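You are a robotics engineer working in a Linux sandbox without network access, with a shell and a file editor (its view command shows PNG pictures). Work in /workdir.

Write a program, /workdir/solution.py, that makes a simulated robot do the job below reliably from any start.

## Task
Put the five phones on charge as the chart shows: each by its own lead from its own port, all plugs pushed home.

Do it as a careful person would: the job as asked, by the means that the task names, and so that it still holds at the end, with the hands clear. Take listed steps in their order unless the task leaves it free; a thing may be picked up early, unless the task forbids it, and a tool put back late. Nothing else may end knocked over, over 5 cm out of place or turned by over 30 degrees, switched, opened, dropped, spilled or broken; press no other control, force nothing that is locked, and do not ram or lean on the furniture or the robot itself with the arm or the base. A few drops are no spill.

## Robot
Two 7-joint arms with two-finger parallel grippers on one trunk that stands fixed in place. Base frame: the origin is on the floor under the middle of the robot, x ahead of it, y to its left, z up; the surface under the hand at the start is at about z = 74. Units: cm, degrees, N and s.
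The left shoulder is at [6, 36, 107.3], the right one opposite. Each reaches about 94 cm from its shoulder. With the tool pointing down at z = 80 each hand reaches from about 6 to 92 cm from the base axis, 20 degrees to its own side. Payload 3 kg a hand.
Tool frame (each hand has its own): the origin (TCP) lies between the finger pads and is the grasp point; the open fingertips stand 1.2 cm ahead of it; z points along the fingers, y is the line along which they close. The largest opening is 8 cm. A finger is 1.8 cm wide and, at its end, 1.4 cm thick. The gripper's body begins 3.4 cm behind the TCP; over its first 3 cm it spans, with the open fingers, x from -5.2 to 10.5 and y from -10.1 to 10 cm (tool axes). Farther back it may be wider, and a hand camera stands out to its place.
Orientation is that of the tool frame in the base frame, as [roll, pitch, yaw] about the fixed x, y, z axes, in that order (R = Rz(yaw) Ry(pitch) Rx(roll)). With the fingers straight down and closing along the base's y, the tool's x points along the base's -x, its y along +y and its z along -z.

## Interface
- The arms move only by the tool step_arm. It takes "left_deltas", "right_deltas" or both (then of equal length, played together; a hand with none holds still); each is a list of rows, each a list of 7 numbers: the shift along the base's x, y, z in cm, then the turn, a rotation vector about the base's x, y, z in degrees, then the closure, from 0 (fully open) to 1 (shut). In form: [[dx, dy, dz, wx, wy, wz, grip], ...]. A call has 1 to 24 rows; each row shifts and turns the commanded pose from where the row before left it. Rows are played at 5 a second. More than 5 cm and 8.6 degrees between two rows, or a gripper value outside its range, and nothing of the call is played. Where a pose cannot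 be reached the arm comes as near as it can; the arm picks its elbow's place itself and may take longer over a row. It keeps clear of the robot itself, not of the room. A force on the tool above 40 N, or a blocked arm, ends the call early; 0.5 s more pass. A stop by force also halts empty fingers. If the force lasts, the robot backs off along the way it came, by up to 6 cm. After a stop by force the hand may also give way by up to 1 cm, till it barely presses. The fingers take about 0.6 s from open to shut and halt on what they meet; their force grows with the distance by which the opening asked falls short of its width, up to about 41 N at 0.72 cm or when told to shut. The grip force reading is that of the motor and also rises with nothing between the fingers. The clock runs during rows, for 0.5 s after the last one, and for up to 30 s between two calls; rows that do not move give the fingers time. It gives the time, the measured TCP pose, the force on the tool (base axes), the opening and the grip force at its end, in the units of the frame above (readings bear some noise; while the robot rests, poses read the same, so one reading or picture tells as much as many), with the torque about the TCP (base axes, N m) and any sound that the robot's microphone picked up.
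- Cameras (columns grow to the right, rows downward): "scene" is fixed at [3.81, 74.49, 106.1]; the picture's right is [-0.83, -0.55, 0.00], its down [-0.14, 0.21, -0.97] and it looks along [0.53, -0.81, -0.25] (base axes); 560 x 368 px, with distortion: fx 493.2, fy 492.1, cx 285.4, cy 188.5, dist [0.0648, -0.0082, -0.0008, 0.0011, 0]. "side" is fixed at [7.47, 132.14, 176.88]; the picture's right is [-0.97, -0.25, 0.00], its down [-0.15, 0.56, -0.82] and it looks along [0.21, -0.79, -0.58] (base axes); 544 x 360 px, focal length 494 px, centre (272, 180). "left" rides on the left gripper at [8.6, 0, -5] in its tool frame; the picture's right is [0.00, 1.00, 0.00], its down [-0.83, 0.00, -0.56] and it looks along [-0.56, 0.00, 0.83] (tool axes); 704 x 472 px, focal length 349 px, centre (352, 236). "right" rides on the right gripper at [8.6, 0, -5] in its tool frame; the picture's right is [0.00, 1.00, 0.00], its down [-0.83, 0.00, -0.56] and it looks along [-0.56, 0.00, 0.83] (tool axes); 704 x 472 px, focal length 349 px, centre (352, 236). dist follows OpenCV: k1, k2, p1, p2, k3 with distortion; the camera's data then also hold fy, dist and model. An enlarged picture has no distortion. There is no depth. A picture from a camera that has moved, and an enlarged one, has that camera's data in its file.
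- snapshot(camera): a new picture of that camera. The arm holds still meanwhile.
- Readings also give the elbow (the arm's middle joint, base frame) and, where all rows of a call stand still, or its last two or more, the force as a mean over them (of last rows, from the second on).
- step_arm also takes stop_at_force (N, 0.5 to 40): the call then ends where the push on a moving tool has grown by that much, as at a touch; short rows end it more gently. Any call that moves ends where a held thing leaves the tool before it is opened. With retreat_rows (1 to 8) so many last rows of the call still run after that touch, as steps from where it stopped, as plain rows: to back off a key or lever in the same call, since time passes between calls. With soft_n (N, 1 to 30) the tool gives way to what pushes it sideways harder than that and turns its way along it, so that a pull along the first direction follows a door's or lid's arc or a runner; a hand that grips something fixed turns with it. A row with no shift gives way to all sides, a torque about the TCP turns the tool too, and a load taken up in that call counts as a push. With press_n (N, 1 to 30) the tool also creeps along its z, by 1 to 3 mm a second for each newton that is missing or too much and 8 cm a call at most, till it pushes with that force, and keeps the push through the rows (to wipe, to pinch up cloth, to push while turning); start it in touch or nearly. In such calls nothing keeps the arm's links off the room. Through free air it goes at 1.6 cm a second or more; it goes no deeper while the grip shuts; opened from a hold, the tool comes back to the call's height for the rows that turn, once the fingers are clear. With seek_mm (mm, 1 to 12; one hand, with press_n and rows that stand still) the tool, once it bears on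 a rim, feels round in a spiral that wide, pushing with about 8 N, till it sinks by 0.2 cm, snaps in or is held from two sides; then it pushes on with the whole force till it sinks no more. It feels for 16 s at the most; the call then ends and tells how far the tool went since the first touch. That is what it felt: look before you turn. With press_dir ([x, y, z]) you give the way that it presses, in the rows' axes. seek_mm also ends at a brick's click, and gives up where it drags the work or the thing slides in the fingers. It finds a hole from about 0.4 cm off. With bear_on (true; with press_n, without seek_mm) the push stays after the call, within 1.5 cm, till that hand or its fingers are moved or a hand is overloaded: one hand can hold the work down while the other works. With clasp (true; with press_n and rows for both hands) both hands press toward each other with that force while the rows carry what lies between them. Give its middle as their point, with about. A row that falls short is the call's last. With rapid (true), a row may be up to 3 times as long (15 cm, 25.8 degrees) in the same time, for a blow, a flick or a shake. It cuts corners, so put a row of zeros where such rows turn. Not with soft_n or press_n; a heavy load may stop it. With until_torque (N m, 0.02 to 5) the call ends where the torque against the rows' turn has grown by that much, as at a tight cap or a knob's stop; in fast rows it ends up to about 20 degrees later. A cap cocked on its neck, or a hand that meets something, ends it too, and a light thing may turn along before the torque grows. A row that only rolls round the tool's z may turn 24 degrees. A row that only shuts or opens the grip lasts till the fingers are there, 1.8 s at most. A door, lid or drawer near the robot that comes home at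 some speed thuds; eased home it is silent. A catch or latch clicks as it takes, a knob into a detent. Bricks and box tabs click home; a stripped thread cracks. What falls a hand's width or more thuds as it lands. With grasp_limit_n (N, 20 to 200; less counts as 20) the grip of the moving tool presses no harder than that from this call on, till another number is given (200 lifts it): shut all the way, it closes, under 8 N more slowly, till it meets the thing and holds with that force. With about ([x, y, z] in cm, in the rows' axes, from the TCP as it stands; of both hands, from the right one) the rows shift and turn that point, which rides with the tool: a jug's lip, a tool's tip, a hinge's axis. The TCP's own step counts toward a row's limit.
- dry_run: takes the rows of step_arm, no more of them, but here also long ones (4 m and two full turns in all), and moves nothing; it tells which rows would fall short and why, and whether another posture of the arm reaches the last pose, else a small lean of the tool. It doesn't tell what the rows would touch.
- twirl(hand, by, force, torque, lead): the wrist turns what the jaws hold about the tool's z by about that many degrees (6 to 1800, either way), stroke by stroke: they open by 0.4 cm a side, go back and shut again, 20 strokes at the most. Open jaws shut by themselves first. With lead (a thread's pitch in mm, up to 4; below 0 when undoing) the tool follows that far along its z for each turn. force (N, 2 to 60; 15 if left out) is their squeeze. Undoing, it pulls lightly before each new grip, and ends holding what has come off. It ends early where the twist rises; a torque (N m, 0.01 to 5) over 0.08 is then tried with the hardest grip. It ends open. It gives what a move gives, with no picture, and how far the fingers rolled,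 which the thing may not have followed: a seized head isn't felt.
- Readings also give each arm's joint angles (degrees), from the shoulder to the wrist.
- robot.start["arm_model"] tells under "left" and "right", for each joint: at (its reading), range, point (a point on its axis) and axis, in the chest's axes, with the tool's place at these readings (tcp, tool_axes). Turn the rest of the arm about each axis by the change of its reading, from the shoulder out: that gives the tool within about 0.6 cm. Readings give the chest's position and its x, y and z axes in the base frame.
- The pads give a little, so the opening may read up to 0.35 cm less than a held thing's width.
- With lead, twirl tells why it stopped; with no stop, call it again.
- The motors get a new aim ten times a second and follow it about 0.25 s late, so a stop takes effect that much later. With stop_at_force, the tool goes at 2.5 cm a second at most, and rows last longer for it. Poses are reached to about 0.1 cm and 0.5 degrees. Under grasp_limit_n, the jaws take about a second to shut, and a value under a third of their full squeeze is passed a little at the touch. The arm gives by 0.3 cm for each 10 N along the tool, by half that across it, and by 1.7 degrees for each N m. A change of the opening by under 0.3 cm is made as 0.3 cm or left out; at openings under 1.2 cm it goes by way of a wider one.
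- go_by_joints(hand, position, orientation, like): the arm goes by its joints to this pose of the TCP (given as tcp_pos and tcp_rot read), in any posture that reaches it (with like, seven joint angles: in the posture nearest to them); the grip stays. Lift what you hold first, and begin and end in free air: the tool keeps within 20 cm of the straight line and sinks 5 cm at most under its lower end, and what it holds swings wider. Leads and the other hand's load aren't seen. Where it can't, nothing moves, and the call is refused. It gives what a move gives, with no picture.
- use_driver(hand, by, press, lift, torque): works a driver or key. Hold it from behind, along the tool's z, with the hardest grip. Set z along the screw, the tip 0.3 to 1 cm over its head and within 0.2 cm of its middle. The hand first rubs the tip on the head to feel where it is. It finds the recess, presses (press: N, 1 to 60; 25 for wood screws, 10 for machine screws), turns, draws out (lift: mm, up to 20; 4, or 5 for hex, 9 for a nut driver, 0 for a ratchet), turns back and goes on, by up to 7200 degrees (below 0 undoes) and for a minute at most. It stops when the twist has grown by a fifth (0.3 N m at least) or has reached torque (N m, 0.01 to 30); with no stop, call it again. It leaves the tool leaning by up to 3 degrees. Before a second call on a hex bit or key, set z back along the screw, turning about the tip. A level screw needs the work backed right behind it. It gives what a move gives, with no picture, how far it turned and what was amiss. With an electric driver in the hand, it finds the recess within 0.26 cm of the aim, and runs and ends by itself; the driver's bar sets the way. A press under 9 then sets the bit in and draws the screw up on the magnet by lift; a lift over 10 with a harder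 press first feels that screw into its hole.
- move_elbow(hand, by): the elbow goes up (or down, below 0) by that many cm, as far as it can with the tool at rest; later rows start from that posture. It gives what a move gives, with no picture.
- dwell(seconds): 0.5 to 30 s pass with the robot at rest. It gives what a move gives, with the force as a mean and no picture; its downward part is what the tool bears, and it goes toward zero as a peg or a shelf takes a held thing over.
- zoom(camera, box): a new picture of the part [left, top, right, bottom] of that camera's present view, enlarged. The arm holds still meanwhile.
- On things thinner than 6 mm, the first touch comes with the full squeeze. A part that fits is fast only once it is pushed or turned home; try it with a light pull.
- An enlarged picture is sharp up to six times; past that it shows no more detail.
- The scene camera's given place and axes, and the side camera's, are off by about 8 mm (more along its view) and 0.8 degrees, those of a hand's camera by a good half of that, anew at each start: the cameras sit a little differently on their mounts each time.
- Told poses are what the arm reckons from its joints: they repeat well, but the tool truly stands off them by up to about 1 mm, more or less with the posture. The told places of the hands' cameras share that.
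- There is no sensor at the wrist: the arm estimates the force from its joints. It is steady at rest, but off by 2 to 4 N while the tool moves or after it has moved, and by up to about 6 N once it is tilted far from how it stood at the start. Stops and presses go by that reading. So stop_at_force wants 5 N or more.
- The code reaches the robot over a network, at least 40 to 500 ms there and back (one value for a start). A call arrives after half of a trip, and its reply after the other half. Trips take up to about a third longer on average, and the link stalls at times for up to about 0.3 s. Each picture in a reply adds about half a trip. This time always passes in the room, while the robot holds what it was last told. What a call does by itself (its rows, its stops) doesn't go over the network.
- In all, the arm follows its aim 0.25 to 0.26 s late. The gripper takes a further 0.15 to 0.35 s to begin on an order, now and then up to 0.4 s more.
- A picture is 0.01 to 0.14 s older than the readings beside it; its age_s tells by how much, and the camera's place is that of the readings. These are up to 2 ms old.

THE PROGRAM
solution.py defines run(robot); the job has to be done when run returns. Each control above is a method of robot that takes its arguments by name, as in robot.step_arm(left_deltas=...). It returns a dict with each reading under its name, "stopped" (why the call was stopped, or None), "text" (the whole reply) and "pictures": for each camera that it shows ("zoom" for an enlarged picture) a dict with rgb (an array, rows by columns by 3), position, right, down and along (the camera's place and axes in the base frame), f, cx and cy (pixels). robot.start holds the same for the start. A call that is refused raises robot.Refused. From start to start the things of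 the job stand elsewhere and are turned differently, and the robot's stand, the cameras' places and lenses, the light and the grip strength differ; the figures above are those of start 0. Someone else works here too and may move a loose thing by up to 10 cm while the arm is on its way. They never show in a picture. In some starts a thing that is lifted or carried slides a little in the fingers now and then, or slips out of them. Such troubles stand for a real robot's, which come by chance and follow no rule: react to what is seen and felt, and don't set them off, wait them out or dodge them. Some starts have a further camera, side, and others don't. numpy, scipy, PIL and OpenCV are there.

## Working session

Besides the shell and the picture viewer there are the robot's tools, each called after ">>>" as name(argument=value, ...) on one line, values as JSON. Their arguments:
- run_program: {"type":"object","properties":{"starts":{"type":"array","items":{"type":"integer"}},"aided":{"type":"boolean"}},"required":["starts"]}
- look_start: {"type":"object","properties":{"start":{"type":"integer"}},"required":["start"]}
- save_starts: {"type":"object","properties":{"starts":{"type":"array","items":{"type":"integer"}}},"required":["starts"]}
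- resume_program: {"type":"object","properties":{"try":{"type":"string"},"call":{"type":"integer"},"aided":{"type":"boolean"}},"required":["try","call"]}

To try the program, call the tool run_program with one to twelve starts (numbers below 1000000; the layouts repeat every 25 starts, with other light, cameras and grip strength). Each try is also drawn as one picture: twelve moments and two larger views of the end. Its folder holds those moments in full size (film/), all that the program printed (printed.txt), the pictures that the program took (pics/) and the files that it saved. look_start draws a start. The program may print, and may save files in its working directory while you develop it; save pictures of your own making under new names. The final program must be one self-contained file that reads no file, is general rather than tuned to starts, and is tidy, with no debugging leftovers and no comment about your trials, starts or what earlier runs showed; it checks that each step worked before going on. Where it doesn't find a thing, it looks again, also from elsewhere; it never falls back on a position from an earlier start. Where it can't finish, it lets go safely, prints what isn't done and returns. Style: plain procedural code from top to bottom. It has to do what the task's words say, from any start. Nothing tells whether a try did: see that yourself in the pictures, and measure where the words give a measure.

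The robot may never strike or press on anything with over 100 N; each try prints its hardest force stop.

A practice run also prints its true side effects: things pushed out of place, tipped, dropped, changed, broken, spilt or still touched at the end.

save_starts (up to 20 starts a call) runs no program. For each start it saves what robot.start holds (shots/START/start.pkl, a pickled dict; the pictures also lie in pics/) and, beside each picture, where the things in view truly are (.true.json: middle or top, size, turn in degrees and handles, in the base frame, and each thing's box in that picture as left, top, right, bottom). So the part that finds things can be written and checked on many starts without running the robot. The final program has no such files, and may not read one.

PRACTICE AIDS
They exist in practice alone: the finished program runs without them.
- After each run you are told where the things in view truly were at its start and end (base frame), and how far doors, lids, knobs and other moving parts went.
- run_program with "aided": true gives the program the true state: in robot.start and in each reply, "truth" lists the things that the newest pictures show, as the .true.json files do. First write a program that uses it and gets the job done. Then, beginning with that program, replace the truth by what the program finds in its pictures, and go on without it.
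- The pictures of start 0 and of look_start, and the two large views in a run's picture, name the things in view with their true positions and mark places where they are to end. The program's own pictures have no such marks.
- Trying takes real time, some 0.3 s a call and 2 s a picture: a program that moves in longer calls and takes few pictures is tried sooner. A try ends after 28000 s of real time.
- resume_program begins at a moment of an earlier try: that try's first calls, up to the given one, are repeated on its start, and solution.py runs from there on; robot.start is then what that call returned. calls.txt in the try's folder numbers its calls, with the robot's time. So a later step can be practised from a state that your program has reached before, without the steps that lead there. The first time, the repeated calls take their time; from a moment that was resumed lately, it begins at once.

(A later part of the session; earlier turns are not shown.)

View /workdir/view/a.png

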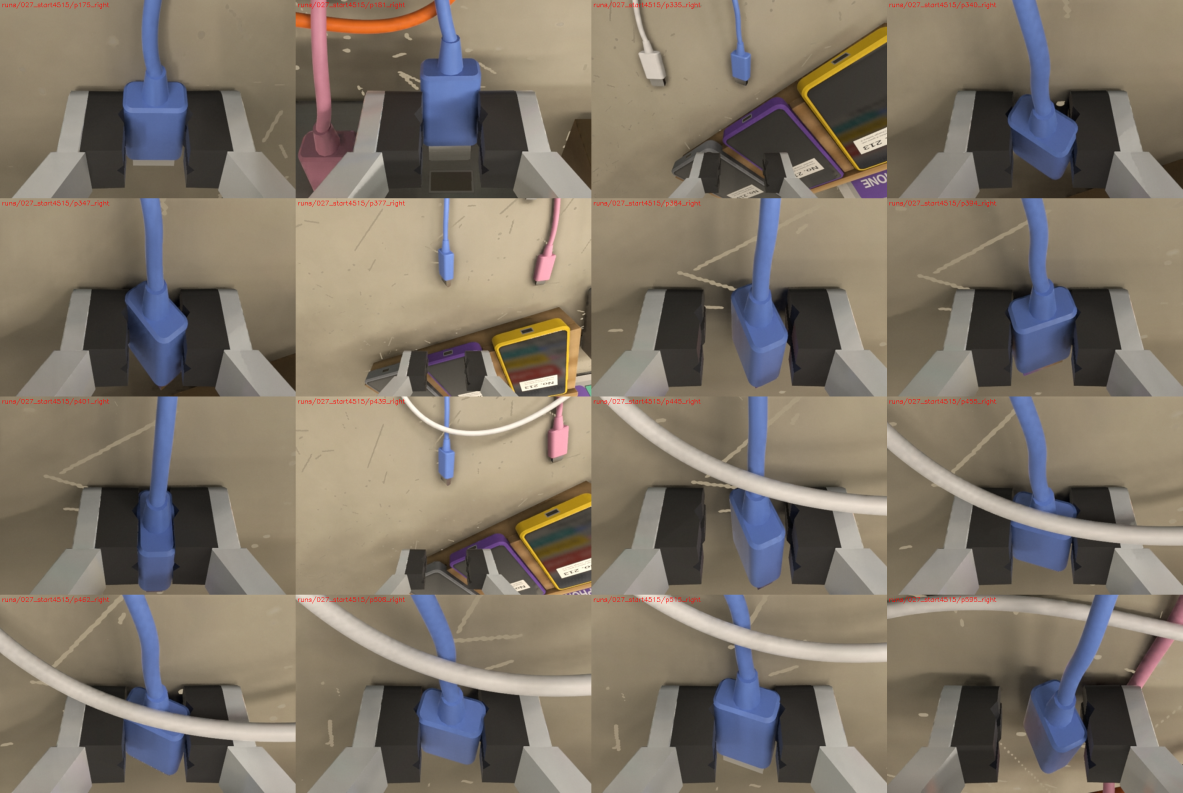

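```bash
cd /workdir && for d in runs/02[4567]_*; do awk -v d=$(basename $d) '/TURN/{t=$4 $5 $6} /held /{h=$0} /fit \[/{f=$0} /push/{p++} /TURN/{p=0} /AIM none/{gsub(/ +/," ",f); gsub(/ +/," ",h); sub(/.*array/,"",h); print d,t,"push"p,f,"| held",h}' $d/log.txt; done | cut -c1-210
```

```text
024_start2217 ('pink','oval')right push0 [254 426] fit [ 1.02 0.03 -1.16 7.5 0. ] [(([ 0.29, -0.01, -0.85]), 2)] | held ([ 0.49, 0.05, -0.82, 1. ]), -0.02) 38.8
024_start3018 ('orange','flat')right push3 [383 610] fit [ -0.08 0. -0.31 -10.5 -20. ] [(([-0. , -0.15, -0.48]), -11)] | held ([ 0.04, 0. , -0.43, -9.5 ]), -0.15) 26.0
024_start3018 ('pink','flat')right push4 [689 1146] fit [-0.22 0. -0.27 15.5 0. ] [(([-0.15, -0.11, -0.63]), 7)] | held ([ 0.37, -0.01, -0.73, 0.5 ]), -0.13) 25.7
026_start3709 ('blue','oval')left push0 [171 312] fit [ 1.22 0.04 -1.3 5. 0. ] [(([ 0.35, 0.1 , -0.89]), 0)] | held ([ 0.45, -0.01, -0.95, -0.5 ]), -0.21) 27.9
027_start1515 ('pink','oval')right push0 [355 571] fit [ 1.02 0.03 -1.26 -9.5 -15. ] [(([ 0.06, 0.08, -1.06]), 0)] | held ([ 0.16, -0.03, -1.08, 1.5 ]), -0.29) 27.6
027_start1515 ('pink','oval')right push0 [379 607] fit [ 1.47 0.04 -1.29 -22. 0. ] [(([ 0.2 , 0.15, -1.07]), 1)] | held ([ 0.23, -0.03, -1.1 , 3. ]), -0.21) 32.8
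027_start3200 ('white','oval')left push0 [254 420] fit [ 1.06 -0.05 -1.16 8. 0. ] [(([ 0.4 , 0.05, -0.93]), 2)] | held ([ 0.44, -0.02, -0.91, 0. ]), -0.2) 29.6
027_start3912 ('orange','flat')left push1 [109 193] fit [ 0.03 -0.03 -0.65 1.5 -20. ] [(([ 0.06, 0.02, -0.89]), 1)] | held ([ 0.05, -0.03, -0.65, -0.5 ]), 0.0) 29.5
027_start3912 ('pink','oval')right push2 [333 613] fit [ 1.28 0.03 -0.78 -22.5 0. ] [(([-0.27, 0.04, -0.86]), 9)] | held ([ 0.35, 0.02, -0.79, 1.5 ]), -0.05) 31.2
027_start3912 ('pink','oval')right push2 [364 670] fit [ 1.26 0.03 -0.73 -22. 0. ] [(([-0.25, 0.03, -0.81]), 10)] | held ([ 0.17, 0.02, -0.82, -0.5 ]), -0.15) 31.2
027_start3912 ('pink','oval')right push5 [410 755] fit [ 1.5 0.05 -0.95 -16. 0. ] [(([-0.75, -0.06, -1. ]), 25)] | held ([ 0.09, 0.02, -0.8 , -0.5 ]), -0.12) 30.6
027_start4014 ('white','oval')left push0 [230 392] fit [ 1.13 -0.03 -1.19 0.5 0. ] [(([ 0.4 , 0.13, -0.91]), 0)] | held ([ 0.46, 0.02, -0.94, -0.5 ]), -0.17) 26.3
027_start4116 ('white','oval')left push0 [262 426] fit [ 1.54 0.05 -1.52 5. 0. ] [(([ 0.07, 0.01, -1.01]), 5)] | held ([ 0.25, -0. , -0.95, 0. ]), -0.27) 34.0
027_start4322 ('green','flat')right push0 [47 59] fit [ 0.98 -0. -0.63 -22. 0. ] [(([-0.25, 0.08, -0.88]), 5)] | held ([-0.23, 0. , -0.75, 0. ]), -0.16) 24.8
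027_start4322 ('pink','oval')right push2 [333 518] fit [ 1.28 -0. -0.73 -22. 0. ] [(([-0.06, 0.09, -0.87]), 7)] | held ([ 0.41, 0.02, -0.85, -0.5 ]), -0.17) 25.4
027_start4515 ('blue','flat')right push0 [181 290] fit [ 0.24 -0.02 -1.36 19.5 0. ] [(([ 0.16, -0.01, -1.24]), 13)] | held ([ 0.21, 0.02, -0.8 , -0.5 ]), -0.15) 29.8
027_start4710 ('white','oval')left push4 [241 406] fit [ 1.61 0.04 -1.2 -15. 0. ] [(([-0.31, 0.15, -1.48]), 40)] | held ([ 0.09, 0.01, -1.13, -4. ]), -0.18) 44.9
027_start4710 ('pink','oval')right push0 [302 499] fit [ 1.32 -0.02 -1.56 -10.5 0. ] [(([ 0.22, 0.04, -1.23]), 0)] | held ([ 0.23, -0.01, -1.2 , 1. ]), -0.2) 45.1
027_start4710 ('pink','oval')right push0 [332 547] fit [ 1.85 -0. -1.61 -19. 0. ] [(([ 0.35, 0.08, -1.21]), 0)] | held ([ 0.3 , -0. , -1.17, -0.5 ]), -0.12) 44.7
```

```bash
cd /workdir && awk '$1>="[311" && $1<="[445" && length($1)==4' runs/027_start3912/log.txt | cut -c1-170 | grep -v overview; echo; awk '$1>="[204" && $1<="[280" && length($1)==4' runs/027_start4710/log.txt | cut -c1-170| grep -v overview; head -3 runs/027_start3912/log.txt | cut -c1-260;  head -3 runs/027_start4710/log.txt | cut -c1-260
```

```text
[311 574] TURN ('pink', 'oval') right try 1 True
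[318 589]    lower [-10.25 -26.02   1.3  -55.     0.     0.  ] left -0.06
[319 590]    width 1.19
[320 590]    fit [ 0.32  0.02 -0.75  1.5   0.  ] [(([ 0.22, -0.09, -0.79]), 0)]
[320 590]    held (array([ 0.35,  0.02, -0.79,  1.5 ]), -0.05) 31.2
[325 598]    fit [ 0.21  0.01 -0.73  3.5   0.  ] [(([ 0.12,  0.03, -0.83]), 3)]
[325 598]    socket [ 0.27 -0.33] 2.7
[325 598]    aim [ 0.05  0.3   0.08 -3.59]
[327 605]    push 20 False [ 0.23  0.01 -0.03] 1.19
[328 609]    push 30 False [ 0.66  0.04 -0.26] 1.22
[333 613]    fit [  1.28   0.03  -0.78 -22.5    0.  ] [(([-0.27,  0.04, -0.86]), 9)]
[333 613]    AIM none
[333 613]    place [ -9.23 -23.     0.6 ]
[333 613]    LAY [ -9.23 -23.     0.6 ] -50
[342 631] TURN ('pink', 'oval') right try 2 True
[349 646]    lower [ -9.37 -22.9    1.3  -41.     0.     0.  ] left -0.03
[350 648]    width 1.19
[351 648]    fit [ 0.06  0.02 -0.67 -0.5   0.  ] [(([ 0.15, -0.05, -0.82]), 0)]
[351 648]    held (array([ 0.17,  0.02, -0.82, -0.5 ]), -0.15) 31.2
[356 655]    fit [ 0.09  0.02 -0.69  3.    0.  ] [(([ 0.12,  0.  , -0.83]), 2)]
[356 655]    socket [ 0.18 -0.28] 2.2
[356 655]    aim [-0.05  0.16  0.1  -3.07]
[358 662]    push 20 False [0.2  0.11 0.01] 1.19
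[359 666]    push 30 False [ 0.55  0.1  -0.23] 1.21
[364 670]    fit [  1.26   0.03  -0.73 -22.     0.  ] [(([-0.25,  0.03, -0.81]), 10)]
[364 670]    AIM none
[364 670]    place [ -9.23 -23.     0.6 ]
[364 670]    LAY [ -9.23 -23.     0.6 ] -50
[373 687] TURN ('pink', 'oval') right try 3 True
[380 703]    lower [ -9.33 -22.92   1.3  -40.     0.     0.  ] left -0.03
[381 704]    width 1.19
[382 704]    fit [ 0.    0.02 -0.69 -0.5   0.  ] [(([ 0.08, -0.02, -0.8 ]), 0)]
[382 704]    held (array([ 0.09,  0.02, -0.8 , -0.5 ]), -0.12) 30.6
[387 712]    fit [-0.02  0.02 -0.68 -0.5   0.  ] [(([ 0.04, -0.02, -0.84]), -1)]
[387 712]    socket [ 0.23 -0.31] 2.2
[387 712]    aim [-0.09  0.26  0.01  0.46]
[389 719]    push 20 False [ 0.16 -0.01  0.09] 1.19
[394 723]    fit [-0.05  0.01 -0.66 -0.5   0.  ] [(([-0.03, -0.01, -0.78]), 0)]
[394 723]    socket [ 0.33 -0.31] 2.1
[394 723]    aim [-0.09  0.37  0.04  0.41]
[396 729]    push 20 False [ 0.18 -0.07  0.14] 1.19
[397 733]    push 30 False [ 0.73 -0.06 -0.12] 1.21
[402 737]    fit [-0.01  0.   -0.75 -8.    5.  ] [(([-0.55, -0.02, -0.86]), 6)]
[402 737]    socket [ 0.26 -0.34] 2.1
[402 737]    aim [-0.24  0.3   0.11  7.9 ]
[404 746]    push 20 False [ 0.8   0.03 -0.23] 1.2
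[405 750]    push 30 False [ 1.3   0.01 -0.59] 1.21
[410 755]    fit [  1.5    0.05  -0.95 -16.     0.  ] [(([-0.75, -0.06, -1.  ]), 25)]
[410 755]    AIM none
[410 755]    place [ -9.23 -22.5    0.6 ]
[410 755]    LAY [ -9.23 -22.5    0.6 ] -49
[419 772] TURN ('pink', 'oval') right try 4 True
[426 788]    lower [ -9.5  -22.28   1.3  -42.     0.     0.  ] left 0.04
[427 789]    width 1.19
[428 789]    fit [ 0.05  0.02 -0.65  0.5   0.  ] [(([ 0.18, -0.08, -0.79]), 0)]
[428 789]    held (array([ 0.17,  0.02, -0.79,  0.5 ]), -0.15) 31.0
[433 797]    fit [ 0.08  0.02 -0.71  6.    0.  ] [(([ 0.11, -0.01, -0.94]), 5)]
[433 797]    socket [-0.02  0.13] 2.0
[433 797]    aim [ 0.   -0.02  0.14 -6.23]
[435 805]    push 20 True [0.82 0.01 0.06] 1.18
[442 814] TURN ('green', 'oval') right try 1 True

[204 345] TURN ('white', 'oval') left try 1 True
[212 359]    lower [-12.57  42.39   1.3  117.     0.     0.  ] left 0.09
[213 361]    width 1.15
[216 364]    width 1.15
[219 368]    width 1.15
[220 368]    fit [-0.06  0.01 -0.96 -4.    0.  ] [(([ 0.14, -0.15, -1.17]), 0)]
[220 368]    held (array([ 0.09,  0.01, -1.13, -4.  ]), -0.18) 44.9
[225 376]    fit [ 0.57  0.03 -1.21 -7.5   0.  ] [(([ 0.12,  0.12, -1.21]), 0)]
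[225 376]    socket [0.03 0.14] 2.7
[225 376]    aim [-0.76  0.06  0.09  7.32]
[227 384]    push 20 False [ 0.83 -0.04  0.07] 1.15
[228 388]    push 30 False [ 1.21 -0.03 -0.36] 1.15
[233 391]    fit [-0.05 -0.   -0.84 -8.    0.  ] [(([-0.11,  0.13, -1.13]), 10)]
[233 391]    socket [0.03 0.13] 2.5
[233 391]    aim [-0.11  0.09 -0.16  7.85]
[235 399]    push 20 False [ 0.54 -0.07  0.11] 1.15
[236 403]    push 30 False [ 1.17 -0.02 -0.15] 1.19
[241 406]    fit [  1.61   0.04  -1.2  -15.     0.  ] [(([-0.31,  0.15, -1.48]), 40)]
[241 406]    AIM none
[241 406]    place [-13.32  42.     0.6 ]
[241 406]    LAY [-13.32  42.     0.6 ] 70
[250 421] TURN ('white', 'oval') left try 2 True
[258 435]    lower [-13.39  42.12   1.3   64.     0.     0.  ] left -0.09
[259 437]    width 1.19
[260 437]    fit [-0.03  0.   -0.49  7.5   0.  ] [(([ 0.29,  0.03, -0.72]), 8)]
[260 437]    held (array([ 0.11,  0.  , -0.67,  7.5 ]), -0.18) 45.0
[265 444]    fit [-0.13 -0.01 -0.35 11.    0.  ] [(([ 0.22,  0.1 , -0.73]), 8)]
[265 444]    socket [0.03 0.12] 2.7
[265 444]    aim [  0.25   0.08  -0.18 -11.1 ]
[267 451]    push 20 False [ 0.07 -0.05  0.05] 1.19
[272 454]    fit [-0.13 -0.01 -0.35 11.    0.  ] [(([ 0.14,  0.11, -0.68]), 8)]
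[272 454]    socket [0.02 0.12] 2.8
[272 454]    aim [  0.27   0.06  -0.15 -11.12]
[274 461]    push 20 True [0.7  0.   0.23] 1.19
[24 32] survey None {'left': array([ 0.18, -0.08,  0.17, -0.01]), 'right': array([ 0.02, -0.18,  0.92,  0.01])} [('blue', 'teal'), ('pink', 'yellow'), ('white', 'red'), ('orange', 'grey'), ('green', 'purple')]
[24 32]   front 61.53203329637119 -6.6903951022226895 32.80000000000048
[24 32]    {'red': ((61.58), (23.39)), 'teal': ((61.6), (14.86)), 'yellow': ((61.47), (-19.9)), 'purple': ((61.53), (-28.33)), 'grey': ((61.44), (-36.77))} [61.5   4.69 61.5  -9.71]
[24 26] survey None {'left': array([-0.14, -0.19, -0.4 , -0.  ]), 'right': array([ 0.02,  0.02, -0.12,  0.  ])} [('blue', 'teal'), ('pink', 'yellow'), ('white', 'red'), ('orange', 'grey'), ('green', 'purple')]
[24 26]   front 61.31565331841992 -1.8773665390599046 32.500000000000476
[24 26]    {'red': ((61.35), (28.14)), 'teal': ((61.46), (19.65)), 'yellow': ((61.29), (-15.01)), 'grey': ((61.32), (-31.9)), 'purple': ((61.31), (-23.42))} [61.35  9.56 61.35 -4.84]
```

```bash
cd /workdir && cat > st1.py <<'EOF'
import glob,re,numpy as np
rows=[]
for d in sorted(glob.glob('runs/02[4567]_*')):
    try: L=open(d+'/log.txt').read().split('\n')
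    except: continue
    for i,l in enumerate(L):
        if 'TURN' in l: turn=l.split('TURN')[1]; k=0
        if '  socket' in l:
            m=re.findall(r'-?\d+\.\d*',l.split('socket')[1]); y,z,c=map(float,m)
            res=''
            for l2 in L[i+1:i+6]:
                if 'push' in l2: res+=('+' if 'True' in l2 else '-')
                if 'fit' in l2 or 'overview' in l2: break
            rows.append((d[5:],l.split()[0],turn.strip()[:28],k,y,z,c,res)); k+=1
first=[r for r in rows if r[3]==0]
for kind in('flat','oval'):
    f=[r for r in first if kind in r[2]]
    ok=[r for r in f if '+' in r[7]]
    print(kind,len(f),len(ok),'y',np.percentile([r[4] for r in ok],[1,5,50,95,99]),'z',np.percentile([r[5] for r in ok],[1,5,50,95,99]),'c',np.percentile([r[6] for r in ok],[1,5,50,95]))
for r in rows:
    if '+' not in r[7] or abs(r[4])>0.2 or abs(r[5])>0.25: print(*r)
EOF
python3 st1.py
```

```text
flat 172 167 y [-0.09   -0.04    0.03    0.097   0.1634] z [-0.0034  0.04    0.11    0.177   0.2   ] c [2.466 2.8   3.5   4.2  ]
oval 160 150 y [-0.1951 -0.12    0.02    0.1355  0.1851] z [-0.0051  0.02    0.08    0.1655  0.2251] c [2.2   2.6   3.15  3.755]
024_start2403 [92 ('green', 'flat') right try  0 0.28 -0.35 2.0 --
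024_start2707 [67 ('orange', 'flat') left try  0 0.09 0.14 2.9 -
024_start3018 [362 ('orange', 'flat') right try 0 0.07 0.1 3.8 -
024_start3018 [369 ('orange', 'flat') right try 1 0.07 0.07 3.4 -
024_start3018 [376 ('orange', 'flat') right try 2 0.07 0.09 2.3 -
024_start3018 [673 ('pink', 'flat') right try 1 0 0.08 0.03 3.5 --
024_start3018 [681 ('pink', 'flat') right try 1 1 0.11 0.06 3.7 --
026_start2913 [211 ('pink', 'oval') right try 1 0 -0.14 0.05 3.0 --
027_start1515 [280 ('blue', 'oval') left try 2  0 0.13 0.06 3.9 -
027_start3200 [344 ('orange', 'oval') right try 0 -0.33 0.34 2.2 +
027_start3912 [102 ('orange', 'flat') left try  0 0.0 0.16 3.2 -
027_start3912 [325 ('pink', 'oval') right try 1 0 0.27 -0.33 2.7 --
027_start3912 [356 ('pink', 'oval') right try 2 0 0.18 -0.28 2.2 --
027_start3912 [387 ('pink', 'oval') right try 3 0 0.23 -0.31 2.2 -
027_start3912 [394 ('pink', 'oval') right try 3 1 0.33 -0.31 2.1 --
027_start3912 [402 ('pink', 'oval') right try 3 2 0.26 -0.34 2.1 --
027_start3912 [457 ('green', 'oval') right try  0 0.29 -0.33 2.6 -
027_start4322 [325 ('pink', 'oval') right try 1 0 -0.15 0.05 3.6 --
027_start4600 [320 ('white', 'oval') right try  0 0.09 0.01 4.2 -
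027_start4710 [225 ('white', 'oval') left try 1 0 0.03 0.14 2.7 --
027_start4710 [233 ('white', 'oval') left try 1 1 0.03 0.13 2.5 --
027_start4710 [265 ('white', 'oval') left try 2 0 0.03 0.12 2.7 -
```

```bash
cd /workdir && cat > ds1.py <<'EOF'
import glob,re,pickle,numpy as np,os
out=[]
for d in sorted(glob.glob('runs/02[4567]_*')):
    try: L=open(d+'/log.txt').read().split('\n')
    except: continue
    num=lambda s:[float(v) for v in re.findall(r'-?\d+\.?\d*',s)]
    ss=sorted(glob.glob(d+'/s???.pkl'))
    for i,l in enumerate(L):
        if 'TURN' in l: m=re.search(r"\('(\w+)', '(\w+)'\) (\w+)",l); lead,kind,hand=m.groups(); known=None
        if '  width' in l:
            w=num(l.split('width')[1])[0]
            if abs(w-1.19)<0.08: kind='oval'
            if abs(w-1.485)<0.08: kind='flat'
        if ' held (' in l: known=num(l.split('held')[1])[:5]
        if ' fit [' in l and i+1<len(L) and ('socket' in L[i+1] or 'AIM' in L[i+1]):
            n=int(num(l)[0]); v=num(l.split('fit')[1])
            a,b=f'{d}/p{n-2:03d}_{hand}.pkl',f'{d}/p{n:03d}_{hand}.pkl'
            if os.path.exists(a) and os.path.exists(b) and len(v)>=9:
                out.append(dict(a=a,b=b,kind=kind,lead=lead,known=known,fit=v[:5],true=v[5:9],state=ss[0]))
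pickle.dump(out,open('ds1.pkl','wb')); print(len(out))
e=np.array([[r['fit'][0]-0.8*r['known'][4]-r['true'][0],r['fit'][2]+r['known'][4]-r['true'][2],r['fit'][3]-r['true'][3]] for r in out])
print(np.percentile(e,[1,5,25,50,75,95,99],axis=0))
for r,x in zip(out,e):
    if abs(x[0])>0.3 or abs(x[2])>4: print(r['b'][5:],r['kind'],r['lead'],r['known'],r['fit'],r['true'])
EOF
python3 ds1.py
```

```text
364
[[-1.47400e-01 -5.01100e-01 -2.99250e+01]
 [-9.17000e-02 -1.48500e-01 -2.42500e+00]
 [ 4.00000e-03 -7.00000e-02  0.00000e+00]
 [ 7.90000e-02 -3.00000e-02  0.00000e+00]
 [ 1.58000e-01  1.00000e-02  1.00000e+00]
 [ 5.11100e-01  9.00000e-02  2.00000e+00]
 [ 1.60858e+00  1.93700e-01  5.18500e+00]]
024_start2217/p254_right.pkl oval pink [0.49, 0.05, -0.82, 1.0, -0.02] [1.02, 0.03, -1.16, 7.5, 0.0] [0.29, -0.01, -0.85, 2.0]
024_start2319/p202_left.pkl oval white [0.16, -0.02, -0.95, 0.0, -0.24] [0.12, -0.01, -0.61, -6.5, 0.0] [0.15, -0.03, -0.91, 0.0]
024_start2403/p328_right.pkl oval pink [0.39, -0.04, -0.82, 3.5, -0.15] [0.39, -0.04, -0.71, 5.0, 0.0] [0.14, -0.02, -0.79, 3.0]
024_start3018/p689_right.pkl flat pink [0.37, -0.01, -0.73, 0.5, -0.13] [-0.22, 0.0, -0.27, 15.5, 0.0] [-0.15, -0.11, -0.63, 7.0]
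026_start2913/p211_right.pkl oval pink [0.38, -0.02, -0.89, 1.0, -0.16] [0.86, -0.06, -1.1, 4.0, 5.0] [0.39, -0.11, -0.87, 0.0]
026_start3709/p171_left.pkl oval blue [0.45, -0.01, -0.95, -0.5, -0.21] [1.22, 0.04, -1.3, 5.0, 0.0] [0.35, 0.1, -0.89, 0.0]
027_start1515/p355_right.pkl oval pink [0.16, -0.03, -1.08, 1.5, -0.29] [1.02, 0.03, -1.26, -9.5, -15.0] [0.06, 0.08, -1.06, 0.0]
027_start1515/p379_right.pkl oval pink [0.23, -0.03, -1.1, 3.0, -0.21] [1.47, 0.04, -1.29, -22.0, 0.0] [0.2, 0.15, -1.07, 1.0]
027_start3200/p254_left.pkl oval white [0.44, -0.02, -0.91, 0.0, -0.2] [1.06, -0.05, -1.16, 8.0, 0.0] [0.4, 0.05, -0.93, 2.0]
027_start3200/p278_left.pkl oval white [0.19, 0.0, -0.98, 0.0, -0.19] [0.17, 0.0, -0.72, -5.0, -5.0] [0.18, 0.01, -1.0, 0.0]
027_start3912/p333_right.pkl oval pink [0.35, 0.02, -0.79, 1.5, -0.05] [1.28, 0.03, -0.78, -22.5, 0.0] [-0.27, 0.04, -0.86, 9.0]
027_start3912/p364_right.pkl oval pink [0.17, 0.02, -0.82, -0.5, -0.15] [1.26, 0.03, -0.73, -22.0, 0.0] [-0.25, 0.03, -0.81, 10.0]
027_start3912/p402_right.pkl oval pink [0.09, 0.02, -0.8, -0.5, -0.12] [-0.01, 0.0, -0.75, -8.0, 5.0] [-0.55, -0.02, -0.86, 6.0]
027_start3912/p410_right.pkl oval pink [0.09, 0.02, -0.8, -0.5, -0.12] [1.5, 0.05, -0.95, -16.0, 0.0] [-0.75, -0.06, -1.0, 25.0]
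027_start4014/p230_left.pkl oval white [0.46, 0.02, -0.94, -0.5, -0.17] [1.13, -0.03, -1.19, 0.5, 0.0] [0.4, 0.13, -0.91, 0.0]
027_start4116/p262_left.pkl oval white [0.25, -0.0, -0.95, 0.0, -0.27] [1.54, 0.05, -1.52, 5.0, 0.0] [0.07, 0.01, -1.01, 5.0]
027_start4322/p047_right.pkl flat green [-0.23, 0.0, -0.75, 0.0, -0.16] [0.98, -0.0, -0.63, -22.0, 0.0] [-0.25, 0.08, -0.88, 5.0]
027_start4322/p325_right.pkl oval pink [0.41, 0.02, -0.85, -0.5, -0.17] [0.67, -0.0, -0.92, 1.0, 0.0] [0.27, 0.1, -0.86, -1.0]
027_start4322/p333_right.pkl oval pink [0.41, 0.02, -0.85, -0.5, -0.17] [1.28, -0.0, -0.73, -22.0, 0.0] [-0.06, 0.09, -0.87, 7.0]
027_start4515/p181_right.pkl flat blue [0.21, 0.02, -0.8, -0.5, -0.15] [0.24, -0.02, -1.36, 19.5, 0.0] [0.16, -0.01, -1.24, 13.0]
027_start4710/p225_left.pkl oval white [0.09, 0.01, -1.13, -4.0, -0.18] [0.57, 0.03, -1.21, -7.5, 0.0] [0.12, 0.12, -1.21, 0.0]
027_start4710/p233_left.pkl oval white [0.09, 0.01, -1.13, -4.0, -0.18] [-0.05, -0.0, -0.84, -8.0, 0.0] [-0.11, 0.13, -1.13, 10.0]
027_start4710/p241_left.pkl oval white [0.09, 0.01, -1.13, -4.0, -0.18] [1.61, 0.04, -1.2, -15.0, 0.0] [-0.31, 0.15, -1.48, 40.0]
027_start4710/p302_right.pkl oval pink [0.23, -0.01, -1.2, 1.0, -0.2] [1.32, -0.02, -1.56, -10.5, 0.0] [0.22, 0.04, -1.23, 0.0]
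027_start4710/p332_right.pkl oval pink [0.3, -0.0, -1.17, -0.5, -0.12] [1.85, -0.0, -1.61, -19.0, 0.0] [0.35, 0.08, -1.21, 0.0]
```

```bash
cd /workdir && python3 pk.py view/a.png 4 0.42 runs/024_start2217/p254_right.pkl runs/026_start2913/p211_right.pkl runs/026_start3709/p171_left.pkl runs/027_start1515/p355_right.pkl runs/027_start3200/p254_left.pkl runs/027_start4014/p230_left.pkl runs/027_start4116/p262_left.pkl runs/027_start4322/p047_right.pkl runs/027_start4710/p225_left.pkl runs/027_start4710/p302_right.pkl runs/027_start3912/p325_right.pkl runs/027_start3912/p333_right.pkl
```

```text
(no output)
```

View /workdir/view/a.png

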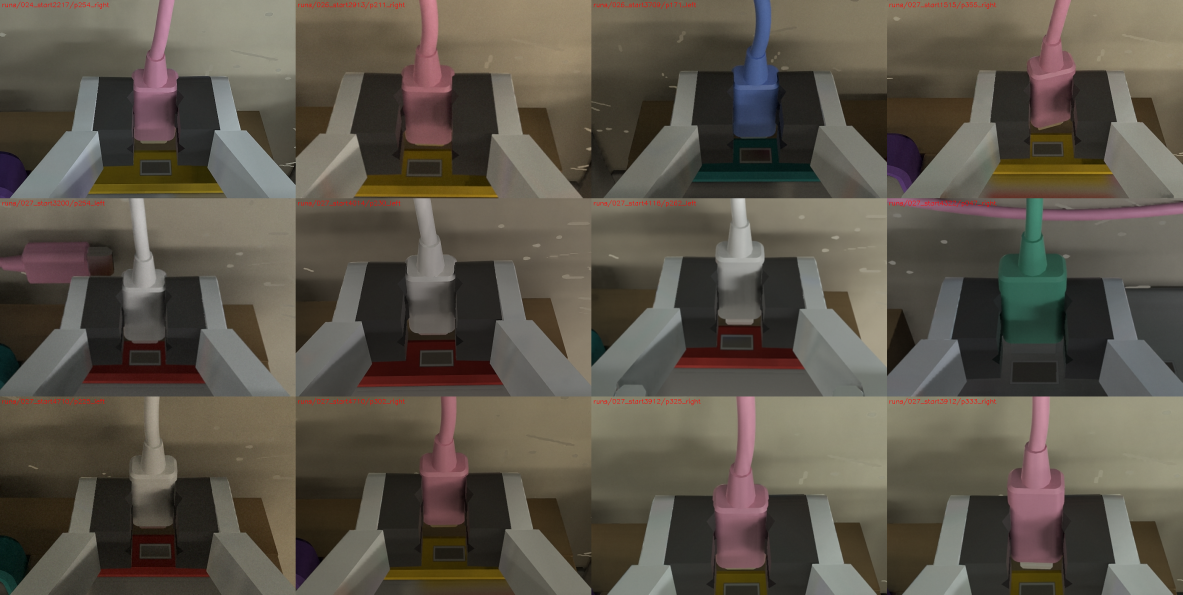

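```bash
cd /workdir && cp -r src src_v027 && python3 - <<'EOF'
from ed import sub
sub('src/d_plug_in_hand.py','''def fit_held_plug(first, pic, kind, rolls=range(-45, 46, 15)):
    """Pose of a held plug relative to the hand, from the edges that two of its pictures have in common."""''','''def fit_held_plug(first, pic, kind, guess=(GRIP_BACK, 0, -0.75), rolls=range(-45, 46, 15)):
    """Pose of a held plug relative to the hand, from the edges that two of its pictures have in common. Its distance
    from the camera shows only weakly, so places as far off as guess are preferred."""''')
sub('src/d_plug_in_hand.py','''    best = np.array([GRIP_BACK, 0, -0.9, 0, 0, 0])''','''    best = pose_at(guess)''')
sub('src/d_plug_in_hand.py','''                if score.max() > most:''','''                score *= 1 - PRIOR * ((middles - guess) @ ray) ** 2
                if score.max() > most:''')
EOF
cat > t8.py <<'EOF'
import glob,pickle,numpy as np,sys,time
from multiprocessing import Pool
exec(''.join(open(f).read() for f in sorted(glob.glob('src/*.py'))))
cv2.setNumThreads(1)
np.set_printoptions(precision=2,suppress=True,linewidth=200)
D=pickle.load(open('ds1.pkl','rb'))
bad=[r for r in D if abs(r['fit'][0]-0.8*r['known'][4]-r['true'][0])>0.25 or abs(r['fit'][3]-r['true'][3])>3]
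D=bad+[r for r in D if r not in bad][::5]
def one(r):
    a,b=(pickle.load(open(r[k],'rb')) for k in 'ab')
    err=r['known'][4]*SIGHT_LINE
    f=fit_held_plug(a,b,r['kind'],np.array(r['known'][:3])-err[:3])+err
    return f[[0,2,4,5]]-np.r_[np.array(r['true'])[[0,2,3]],0]
for PRIOR in map(float,sys.argv[1:]):
    with Pool(2) as p: E=np.array(p.map(one,D))
    print('PRIOR',PRIOR,len(bad),len(D),'rms',np.sqrt((E**2).mean(0)),'good part',np.sqrt((E[len(bad):]**2).mean(0)),'mean',E[len(bad):].mean(0))
    for r,e in zip(D,E):
        if abs(e[0])>0.3 or abs(e[2])>4: print('  ',r['b'][5:],r['known'],r['true'],e)
EOF
cat ed.py; time python3 t8.py 0.1 0.3 0.8
```

```text
import re
def sub(path, old, new, count=1):
    s=open(path).read()
    assert s.count(old)>=1, (path, old[:60])
    open(path,'w').write(s.replace(old,new,count))
def subfn(path, name, new):
    s=open(path).read()
    m=re.search(r'^def '+name+r'\(.*?(?=^\n\n|\Z)', s, re.S|re.M)
    assert m, name
    open(path,'w').write(s[:m.start()]+new.strip('\n')+'\n'+s[m.end():])
PRIOR 0.1 36 102 rms [0.27 0.07 7.22 2.89] good part [0.11 0.05 0.8  2.46] mean [ 0.05 -0.02  0.36 -0.15]
   024_start2217/p254_right.pkl [0.49, 0.05, -0.82, 1.0, -0.02] [0.29, -0.01, -0.85, 2.0] [ 0.34 -0.09  3.5   0.  ]
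   024_start3018/p689_right.pkl [0.37, -0.01, -0.73, 0.5, -0.13] [-0.15, -0.11, -0.63, 7.0] [  1.42   0.12 -27.5    0.  ]
   026_start2913/p211_right.pkl [0.38, -0.02, -0.89, 1.0, -0.16] [0.39, -0.11, -0.87, 0.0] [ 0.35 -0.24  3.    0.  ]
   027_start3912/p333_right.pkl [0.35, 0.02, -0.79, 1.5, -0.05] [-0.27, 0.04, -0.86, 9.0] [  1.21   0.25 -34.     5.  ]
   027_start3912/p364_right.pkl [0.17, 0.02, -0.82, -0.5, -0.15] [-0.25, 0.03, -0.81, 10.0] [  0.52  -0.04 -14.5    0.  ]
   027_start3912/p402_right.pkl [0.09, 0.02, -0.8, -0.5, -0.12] [-0.55, -0.02, -0.86, 6.0] [  0.64  -0.01 -14.     5.  ]
   027_start4322/p333_right.pkl [0.41, 0.02, -0.85, -0.5, -0.17] [-0.06, 0.09, -0.87, 7.0] [  0.47   0.06 -14.5    0.  ]
   027_start4710/p225_left.pkl [0.09, 0.01, -1.13, -4.0, -0.18] [0.12, 0.12, -1.21, 0.0] [ 0.31 -0.02 -7.    0.  ]
   027_start4710/p233_left.pkl [0.09, 0.01, -1.13, -4.0, -0.18] [-0.11, 0.13, -1.13, 10.0] [  0.36  -0.01 -16.     0.  ]
   027_start4710/p241_left.pkl [0.09, 0.01, -1.13, -4.0, -0.18] [-0.31, 0.15, -1.48, 40.0] [  0.82   0.01 -48.5    0.  ]
PRIOR 0.3 36 102 rms [0.24 0.07 7.43 2.62] good part [0.1  0.05 0.78 2.46] mean [ 0.05 -0.01  0.34 -0.15]
   024_start3018/p689_right.pkl [0.37, -0.01, -0.73, 0.5, -0.13] [-0.15, -0.11, -0.63, 7.0] [  0.62   0.02 -17.     0.  ]
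   027_start3912/p333_right.pkl [0.35, 0.02, -0.79, 1.5, -0.05] [-0.27, 0.04, -0.86, 9.0] [  0.43   0.1  -14.     0.  ]
   027_start3912/p364_right.pkl [0.17, 0.02, -0.82, -0.5, -0.15] [-0.25, 0.03, -0.81, 10.0] [  0.52  -0.04 -14.5    0.  ]
   027_start3912/p402_right.pkl [0.09, 0.02, -0.8, -0.5, -0.12] [-0.55, -0.02, -0.86, 6.0] [  0.64  -0.01 -14.     5.  ]
   027_start3912/p410_right.pkl [0.09, 0.02, -0.8, -0.5, -0.12] [-0.75, -0.06, -1.0, 25.0] [  1.34   0.42 -42.     0.  ]
   027_start4116/p262_left.pkl [0.25, -0.0, -0.95, 0.0, -0.27] [0.07, 0.01, -1.01, 5.0] [ 0.39  0.08 -6.   -5.  ]
   027_start4322/p333_right.pkl [0.41, 0.02, -0.85, -0.5, -0.17] [-0.06, 0.09, -0.87, 7.0] [  0.47   0.06 -14.5    0.  ]
   027_start4710/p225_left.pkl [0.09, 0.01, -1.13, -4.0, -0.18] [0.12, 0.12, -1.21, 0.0] [ 0.22  0.02 -8.   -5.  ]
   027_start4710/p233_left.pkl [0.09, 0.01, -1.13, -4.0, -0.18] [-0.11, 0.13, -1.13, 10.0] [  0.36   0.01 -17.5    0.  ]
   027_start4710/p241_left.pkl [0.09, 0.01, -1.13, -4.0, -0.18] [-0.31, 0.15, -1.48, 40.0] [  0.71   0.06 -47.5    0.  ]
PRIOR 0.8 36 102 rms [0.2  0.06 7.17 2.62] good part [0.09 0.05 0.78 2.46] mean [ 0.05 -0.01  0.35 -0.15]
   024_start3018/p689_right.pkl [0.37, -0.01, -0.73, 0.5, -0.13] [-0.15, -0.11, -0.63, 7.0] [  0.62   0.02 -17.     0.  ]
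   027_start3912/p333_right.pkl [0.35, 0.02, -0.79, 1.5, -0.05] [-0.27, 0.04, -0.86, 9.0] [  0.53   0.04 -13.5    0.  ]
   027_start3912/p364_right.pkl [0.17, 0.02, -0.82, -0.5, -0.15] [-0.25, 0.03, -0.81, 10.0] [  0.48  -0.02 -14.5    0.  ]
   027_start3912/p402_right.pkl [0.09, 0.02, -0.8, -0.5, -0.12] [-0.55, -0.02, -0.86, 6.0] [  0.64  -0.01 -14.     5.  ]
   027_start3912/p410_right.pkl [0.09, 0.02, -0.8, -0.5, -0.12] [-0.75, -0.06, -1.0, 25.0] [  0.9   0.1 -36.    0. ]
   027_start4116/p262_left.pkl [0.25, -0.0, -0.95, 0.0, -0.27] [0.07, 0.01, -1.01, 5.0] [ 0.33  0.1  -4.5  -5.  ]
   027_start4322/p333_right.pkl [0.41, 0.02, -0.85, -0.5, -0.17] [-0.06, 0.09, -0.87, 7.0] [  0.49   0.05 -14.5    0.  ]
   027_start4710/p225_left.pkl [0.09, 0.01, -1.13, -4.0, -0.18] [0.12, 0.12, -1.21, 0.0] [ 0.09  0.12 -8.   -5.  ]
   027_start4710/p233_left.pkl [0.09, 0.01, -1.13, -4.0, -0.18] [-0.11, 0.13, -1.13, 10.0] [  0.26   0.08 -18.     0.  ]
   027_start4710/p241_left.pkl [0.09, 0.01, -1.13, -4.0, -0.18] [-0.31, 0.15, -1.48, 40.0] [  0.29   0.33 -48.5    0.  ]
real	2m22.484s
user	4m35.542s
sys	0m2.214s
```

```bash
cd /workdir && sed -i 's/score \*= 1 - PRIOR \*/score *= 1 - 0.4 */' src/d_plug_in_hand.py && cat > t9.py <<'EOF'
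import glob,pickle,numpy as np,sys,time
exec(''.join(open(f).read() for f in sorted(glob.glob('src/*.py'))))
np.set_printoptions(precision=2,suppress=True,linewidth=200)
D=pickle.load(open('ds1.pkl','rb')); R=[]
for r in D:
    st=pickle.load(open(r['state'],'rb')); pic=pickle.load(open(r['b'],'rb')); s=st['sockets'][r['lead'],r['kind']]
    p0,c0=sight_socket(pic,s,r['kind'],0.35); p1,c1=sight_socket(pic,s+0.09*UP,r['kind'],0.24)
    top=project(pic,p1+0.3*UP)[1]/pic['rgb'].shape[0]
    R.append((*(p1-s)[1:],c1,c0,top))
    if np.abs(p0-p1).max()>0.03 or c1<1.7: print(r['b'][5:],r['kind'],(p0-s)[1:],round(c0,1),(p1-s)[1:],round(c1,1),round(top,2))
print(np.percentile(R,[0,1,5,50,95,99,100],axis=0))
EOF
python3 t9.py
```

```text
024_start2403/p092_right.pkl flat [ 0.28 -0.35] 2.0 [-0.01  0.21] 2.1 1.04
027_start3200/p344_right.pkl oval [-0.33  0.34] 2.2 [-0.22  0.04] 1.4 0.73
027_start3912/p325_right.pkl oval [ 0.27 -0.33] 2.7 [0.01 0.07] 2.5 1.04
027_start3912/p333_right.pkl oval [ 0.26 -0.33] 2.5 [-0.02  0.07] 2.5 1.03
027_start3912/p356_right.pkl oval [ 0.18 -0.28] 2.2 [0.02 0.12] 2.4 1.03
027_start3912/p387_right.pkl oval [ 0.23 -0.31] 2.2 [-0.02  0.14] 2.2 1.03
027_start3912/p394_right.pkl oval [ 0.33 -0.31] 2.1 [-0.02  0.14] 2.3 1.02
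027_start3912/p402_right.pkl oval [ 0.26 -0.34] 2.1 [-0.01  0.12] 2.4 1.02
027_start3912/p457_right.pkl oval [ 0.29 -0.33] 2.6 [0.06 0.08] 3.0 1.03
[[-0.22 -0.09  1.41  1.98  0.72]
 [-0.16 -0.01  2.12  2.02  0.74]
 [-0.1   0.02  2.5   2.5   0.79]
 [ 0.02  0.09  3.07  3.24  0.88]
 [ 0.11  0.17  3.6   4.08  1.  ]
 [ 0.17  0.21  3.77  4.53  1.03]
 [ 0.2   0.23  3.95  5.19  1.04]]
```

```bash
cd /workdir && sed -i 's/s+0.09\*UP,r\[.kind.\],0.24/s+0.2*UP,r["kind"],0.35/' t9.py && python3 t9.py; cat > st2.py <<'EOF'
import glob,pickle,numpy as np
from types import SimpleNamespace
np.set_printoptions(precision=2,suppress=True,linewidth=200)
for d in sorted(glob.glob('runs/02[3-7]_*')):
    ss=sorted(glob.glob(d+'/s???.pkl'))
    if not ss: continue
    st=pickle.load(open(ss[0],'rb'))
    P=np.array([st['phones'][k] for k in('red','teal','yellow','purple','grey')]); R=np.array([st['resting'].get(k,[np.nan]*3) for k in('red','teal','yellow','purple','grey')])
    dy=P[:,1]-[23.3,14.9,-19.9,-28.3,-36.7]; dy-=np.median(dy); dx=P[:,0]-np.median(P[:,0])
    if np.abs(dx).max()>0.2 or np.abs(dy).max()>0.15: print(d[5:],dx,dy,'rest',R[:,0]-P[:,0],R[:,1]-P[:,1], 'port',round(st['ports'][0,0]-np.median(P[:,0]),2))
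EOF
python3 st2.py
```

```text
024_start2403/p092_right.pkl flat [ 0.28 -0.35] 2.0 [-0.01  0.21] 2.6 1.04
027_start3200/p344_right.pkl oval [-0.33  0.34] 2.2 [-0.33  0.37] 2.8 0.77
027_start3912/p325_right.pkl oval [ 0.27 -0.33] 2.7 [0.01 0.07] 3.6 1.04
027_start3912/p333_right.pkl oval [ 0.26 -0.33] 2.5 [-0.02  0.07] 3.6 1.03
027_start3912/p356_right.pkl oval [ 0.18 -0.28] 2.2 [0.02 0.12] 3.6 1.03
027_start3912/p387_right.pkl oval [ 0.23 -0.31] 2.2 [-0.02  0.14] 3.0 1.03
027_start3912/p394_right.pkl oval [ 0.33 -0.31] 2.1 [-0.02  0.14] 2.9 1.02
027_start3912/p402_right.pkl oval [ 0.26 -0.34] 2.1 [-0.01  0.12] 3.2 1.02
027_start3912/p457_right.pkl oval [ 0.29 -0.33] 2.6 [0.06 0.08] 4.4 1.03
[[-0.33 -0.09  2.4   1.98  0.72]
 [-0.16 -0.01  2.74  2.02  0.74]
 [-0.1   0.02  2.9   2.5   0.79]
 [ 0.02  0.09  3.61  3.24  0.88]
 [ 0.11  0.18  4.8   4.08  1.  ]
 [ 0.17  0.21  5.19  4.53  1.03]
 [ 0.2   0.37  5.67  5.19  1.04]]
023_start2024 [ 0.33  0.36 -0.12  0.   -0.1 ] [-0.05 -0.15  0.01  0.    0.05] rest [nan nan nan nan nan] [nan nan nan nan nan] port 0.18
024_start2024 [ 0.3   0.3  -0.11 -0.07  0.  ] [ 0.   -0.23 -0.09  0.    0.02] rest [-0.32 -0.32 -0.2  -0.25 -0.22] [-0.06  0.17  0.13  0.04  0.02] port 0.07
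024_start2217 [ 0.23  0.23  0.   -0.05 -0.01] [ 0.1  -0.03  0.    0.04 -0.  ] rest [-0.26 -0.26 -0.24 -0.19 -0.13] [-0.35 -0.12 -0.24 -0.18 -0.14] port -0.0
024_start2606 [-0.08 -0.02  0.23  0.17  0.  ] [ 0.   -0.03  0.13 -0.04  0.  ] rest [-0.37 -0.43 -0.28 -0.12  0.05] [-0.03  0.09 -0.17  0.   -0.14] port -0.11
024_start2707 [ 0.09 -0.13  0.02  0.   -0.04] [ 0.19  0.    0.05 -0.   -0.1 ] rest [-0.21  0.01 -0.03 -0.02  0.12] [-0.24 -0.05 -0.21 -0.25 -0.15] port -0.01
024_start2810 [ 0.21  0.15  0.   -0.03 -0.15] [ 0.11 -0.16  0.07  0.   -0.01] rest [-0.32 -0.26 -0.31 -0.28 -0.06] [-0.35  0.03 -0.11 -0.04 -0.03] port 0.03
024_start3120 [ 0.09  0.08 -0.06  0.   -0.09] [ 0.04 -0.15  0.11 -0.01  0.  ] rest [-0.22 -0.2  -0.06 -0.13  0.06] [-0.15  0.04  0.17  0.19  0.18] port -0.05
025_start3120 [ 0.09  0.08 -0.06  0.   -0.09] [ 0.04 -0.15  0.11 -0.01  0.  ] rest [-0.22 -0.2  -0.06 -0.13  0.06] [-0.15  0.04  0.17  0.19  0.18] port -0.05
026_start2810 [ 0.32  0.27  0.   -0.04 -0.07] [-0.07 -0.2   0.01  0.    0.02] rest [-0.32 -0.27 -0.1  -0.16 -0.03] [-0.18  0.04 -0.07 -0.05 -0.07] port 0.1
026_start3200 [ 0.57  0.82 -0.22 -0.15  0.  ] [-0.06  0.   -0.6   0.25  1.12] rest [ 0.07 -0.19 -0.25 -0.22 -0.27] [ 0.16 -0.    0.5   0.05 -0.43] port -0.37
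026_start3301 [ 0.25  0.31 -0.04 -0.02  0.  ] [-0.01 -0.18  0.02  0.02  0.  ] rest [-0.24 -0.31 -0.16 -0.17 -0.09] [-0.03  0.05 -0.15 -0.16 -0.13] port 0.15
026_start3505 [ 0.09  0.17  0.   -0.03 -0.19] [ 0.19  0.04  0.   -0.01 -0.01] rest [-0.35 -0.43 -0.16 -0.13  0.13] [-0.05  0.1  -0.16 -0.15 -0.16] port -0.04
026_start3811 [ 0.03  0.04  0.   -0.08 -0.28] [ 0.06  0.06 -0.01  0.   -0.05] rest [-0.35 -0.25 -0.31 -0.23 -0.03] [-0.25 -0.25 -0.38 -0.39 -0.34] port -0.09
027_start3200 [ 0.23 -0.02  0.02  0.   -0.62] [ 0.   -0.07  0.05 -0.14  0.33] rest [-0.16  0.19 -0.35 -0.33  0.39] [-0.01  0.06 -0.06  0.12 -0.34] port -0.1
027_start4116 [ 0.17  0.23 -0.04 -0.02  0.  ] [ 0.3   0.02  0.   -0.   -0.07] rest [-0.25 -0.31 -0.05  0.03  0.02] [-0.23  0.06 -0.12 -0.12 -0.05] port -0.05
027_start4221 [-0.04  0.02  0.    0.03 -0.01] [ 0.07  0.16  0.   -0.03 -0.03] rest [-0.31 -0.37 -0.05 -0.08  0.06] [ 0.02  0.04 -0.11 -0.08 -0.07] port -0.0
027_start4322 [-0.21  0.    0.09 -0.11  0.02] [ 0.05 -0.07  0.13  0.   -0.09] rest [-0.22 -0.33 -0.22 -0.02 -0.05] [-0.22 -0.1  -0.2  -0.07 -0.08] port -0.11
027_start4600 [ 0.23  0.19  0.   -0.   -0.02] [-0.03 -0.11  0.08  0.02  0.  ] rest [-0.25 -0.21 -0.22 -0.32 -0.21] [-0.29 -0.12 -0.11 -0.04 -0.03] port -0.05
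```

```bash
cd /workdir && ls runs/027_start4515 | grep -v pkl; tail -5 runs/027_start4515/printed.txt; grep -h "STOPPED" runs/02[67]_*/log.txt | sed 's/.*\(\[.[a-z_]*., .[a-z_]*.\]\).*/\1/' | sort | uniq -c; grep -n "40 N" runs/027_start4515/calls.txt | head -3; sed -n 84,86p runs/027_start4515/calls.txt | cut -c1-400
```

```text
calls.txt
film
film.png
log.txt
pics
printed.txt
solution.py
Not done: the flat plug of the blue lead is not in its socket.
seated 9 turns 32 t 1158.3 real 3472
      1 ['drag_cable', 'draw_pinched']
      9 ['drag_cable', 'lower']
      4 ['drag_cable', 'set_opening']
      1 ['grip_plug', 'set_opening']
      1 ['let_go', 'withdraw']
      1 ['look_from', 'swing']
      2 ['roll_flat', 'shift']
84 136.7 s step_arm
85 141.1 s step_arm
86 142.9 s step_arm
```

```bash
cd /workdir && grep -B4 -A2 "STOPPED" runs/02[67]_*/log.txt | grep -v "fit \[\|overview" | cut -c1-230 | sed 's/the force on the tool passed its limit at 40 N (the reading//; s/^runs.//; s/.log.txt//' | grep -B3 -A2 "look_from\|let_go\|grip_plug" 
```

```text
027_start4322-[269 413]    LAY [-9.33 37.    0.6 ] 62
027_start4322-[278 428] TURN ('blue', 'oval') left try 2 True
027_start4322-[285 442]    lower [-9.03 37.04  1.3  61.    0.    0.  ] left -0.05
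027_start4322:[286 442]       STOPPED stopped in row 1 (left hand): s ['grip_plug', 'set_opening'] [1.4, 1.6, 0.5] [0.1, -0.2, 0.6]
027_start4322-[286 443]    width 0.72
027_start4322-[286 443]    held None 25.1
--
027_start4600-[245 374]    aim [ 0.06 -0.03  0.06 -0.07]
027_start4600-[247 381]    push 20 False [ 0.87 -0.02 -0.03] 1.49
027_start4600-[248 385]    push 30 True [ 1.2   0.   -0.03] 1.49
027_start4600:[251 388]       STOPPED stopped in row 3 (right hand):  ['let_go', 'withdraw'] [-0.6, 2.2, 1.0] [0.3, 0.9, 0.6]
027_start4600:[252 388]       STOPPED stopped (right hand): s are fro ['look_from', 'swing'] [-0.2, 2.0, 0.5] [0.3, 1.6, 0.9]
027_start4600-[255 392] DRAG pink flat [-1.47 26.45  0.6 ]
```

```bash
cd /workdir && grep "STOPPED" runs/027_start4600/log.txt runs/027_start4322/log.txt | cut -c1-260; python3 ov.py runs/027_start4600 230,255,301,336,399,423 2; grep -v "fit \[" runs/027_start4600/log.txt | tail -22 | cut -c1-200
```

```text
runs/027_start4600/log.txt:[251 388]       STOPPED stopped in row 3 (right hand): the force on the tool passed its limit at 40 N (the reading ['let_go', 'withdraw'] [-0.6, 2.2, 1.0] [0.3, 0.9, 0.6]
runs/027_start4600/log.txt:[252 388]       STOPPED stopped (right hand): the force on the tool passed its limit at 40 N (the readings are fro ['look_from', 'swing'] [-0.2, 2.0, 0.5] [0.3, 1.6, 0.9]
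runs/027_start4322/log.txt:[120 175]       STOPPED stopped in row 5 (left hand): the force on the tool passed its limit at 40 N (the readings ['drag_cable', 'lower'] [0.3, 4.0, -0.4] [1.6, 0.6, 1.3]
runs/027_start4322/log.txt:[286 442]       STOPPED stopped in row 1 (left hand): the force on the tool passed its limit at 40 N (the readings ['grip_plug', 'set_opening'] [1.4, 1.6, 0.5] [0.1, -0.2, 0.6]
[381 586]    rough ('right', 'hook', array([ -0.86, -16.35,   0.  ]), 9.6)
[385 595]    hold None
[390 601] overview seated 6 g(-24,-31,-86,1.4) p(-1,26,88,1.8) o(-14,-35,-83,1.4) p(-1,-26,-90,1.2) | 
[390 601] DRAG pink oval [ -0.87 -25.95   0.6 ]
[390 601]    rough ('right', 'hook', array([ -0.82, -16.39,   0.  ]), 9.6)
[394 609]    hold None
[399 615] overview seated 6 g(-24,-31,-86,1.4) p(-1,26,88,1.8) o(-14,-35,-81,1.4) p(-1,-26,-90,1.4) | 
[399 615] TURN ('orange', 'oval') right try 1 True
[407 627]    lower [-13.89 -34.72   1.3  -83.     0.     0.  ] left 0.03
[408 628]    width 1.19
[409 628]    held (array([ 0.41, -0.01, -0.88, -0.5 ]), -0.15) 30.3
[414 635]    socket [0.03 0.08] 2.9
[414 635]    aim [ 0.07 -0.03  0.06  0.43]
[416 642]    push 20 True [ 0.94  0.02 -0.06] 1.19
[423 651] overview seated 7 g(-24,-31,-85,1.4) p(-1,26,88,1.8) p(-1,-26,-90,1.4) | 
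[423 651] DRAG green oval [-24.07 -31.05   0.6 ]
[423 651]    rough ('left', 'pinch', array([-24.33, -28.01, -86.23]), 3.1)
[427 659]    hold ('left', 'pinch', array([-24.08, -28.08, -86.16]), 3.0)
[431 664]    lower [-24.08 -28.08   1.05 -86.16   0.     0.  ] left 0.16
[433 666]    width 0.32
[433 666]    place [-17.32 -26.5    0.6 ]
[441 680] overview seated 7 p(-1,26,90,1.8) g(-17,-26,-62,1.2) p(-1,-26,-90,1.4) | 
```

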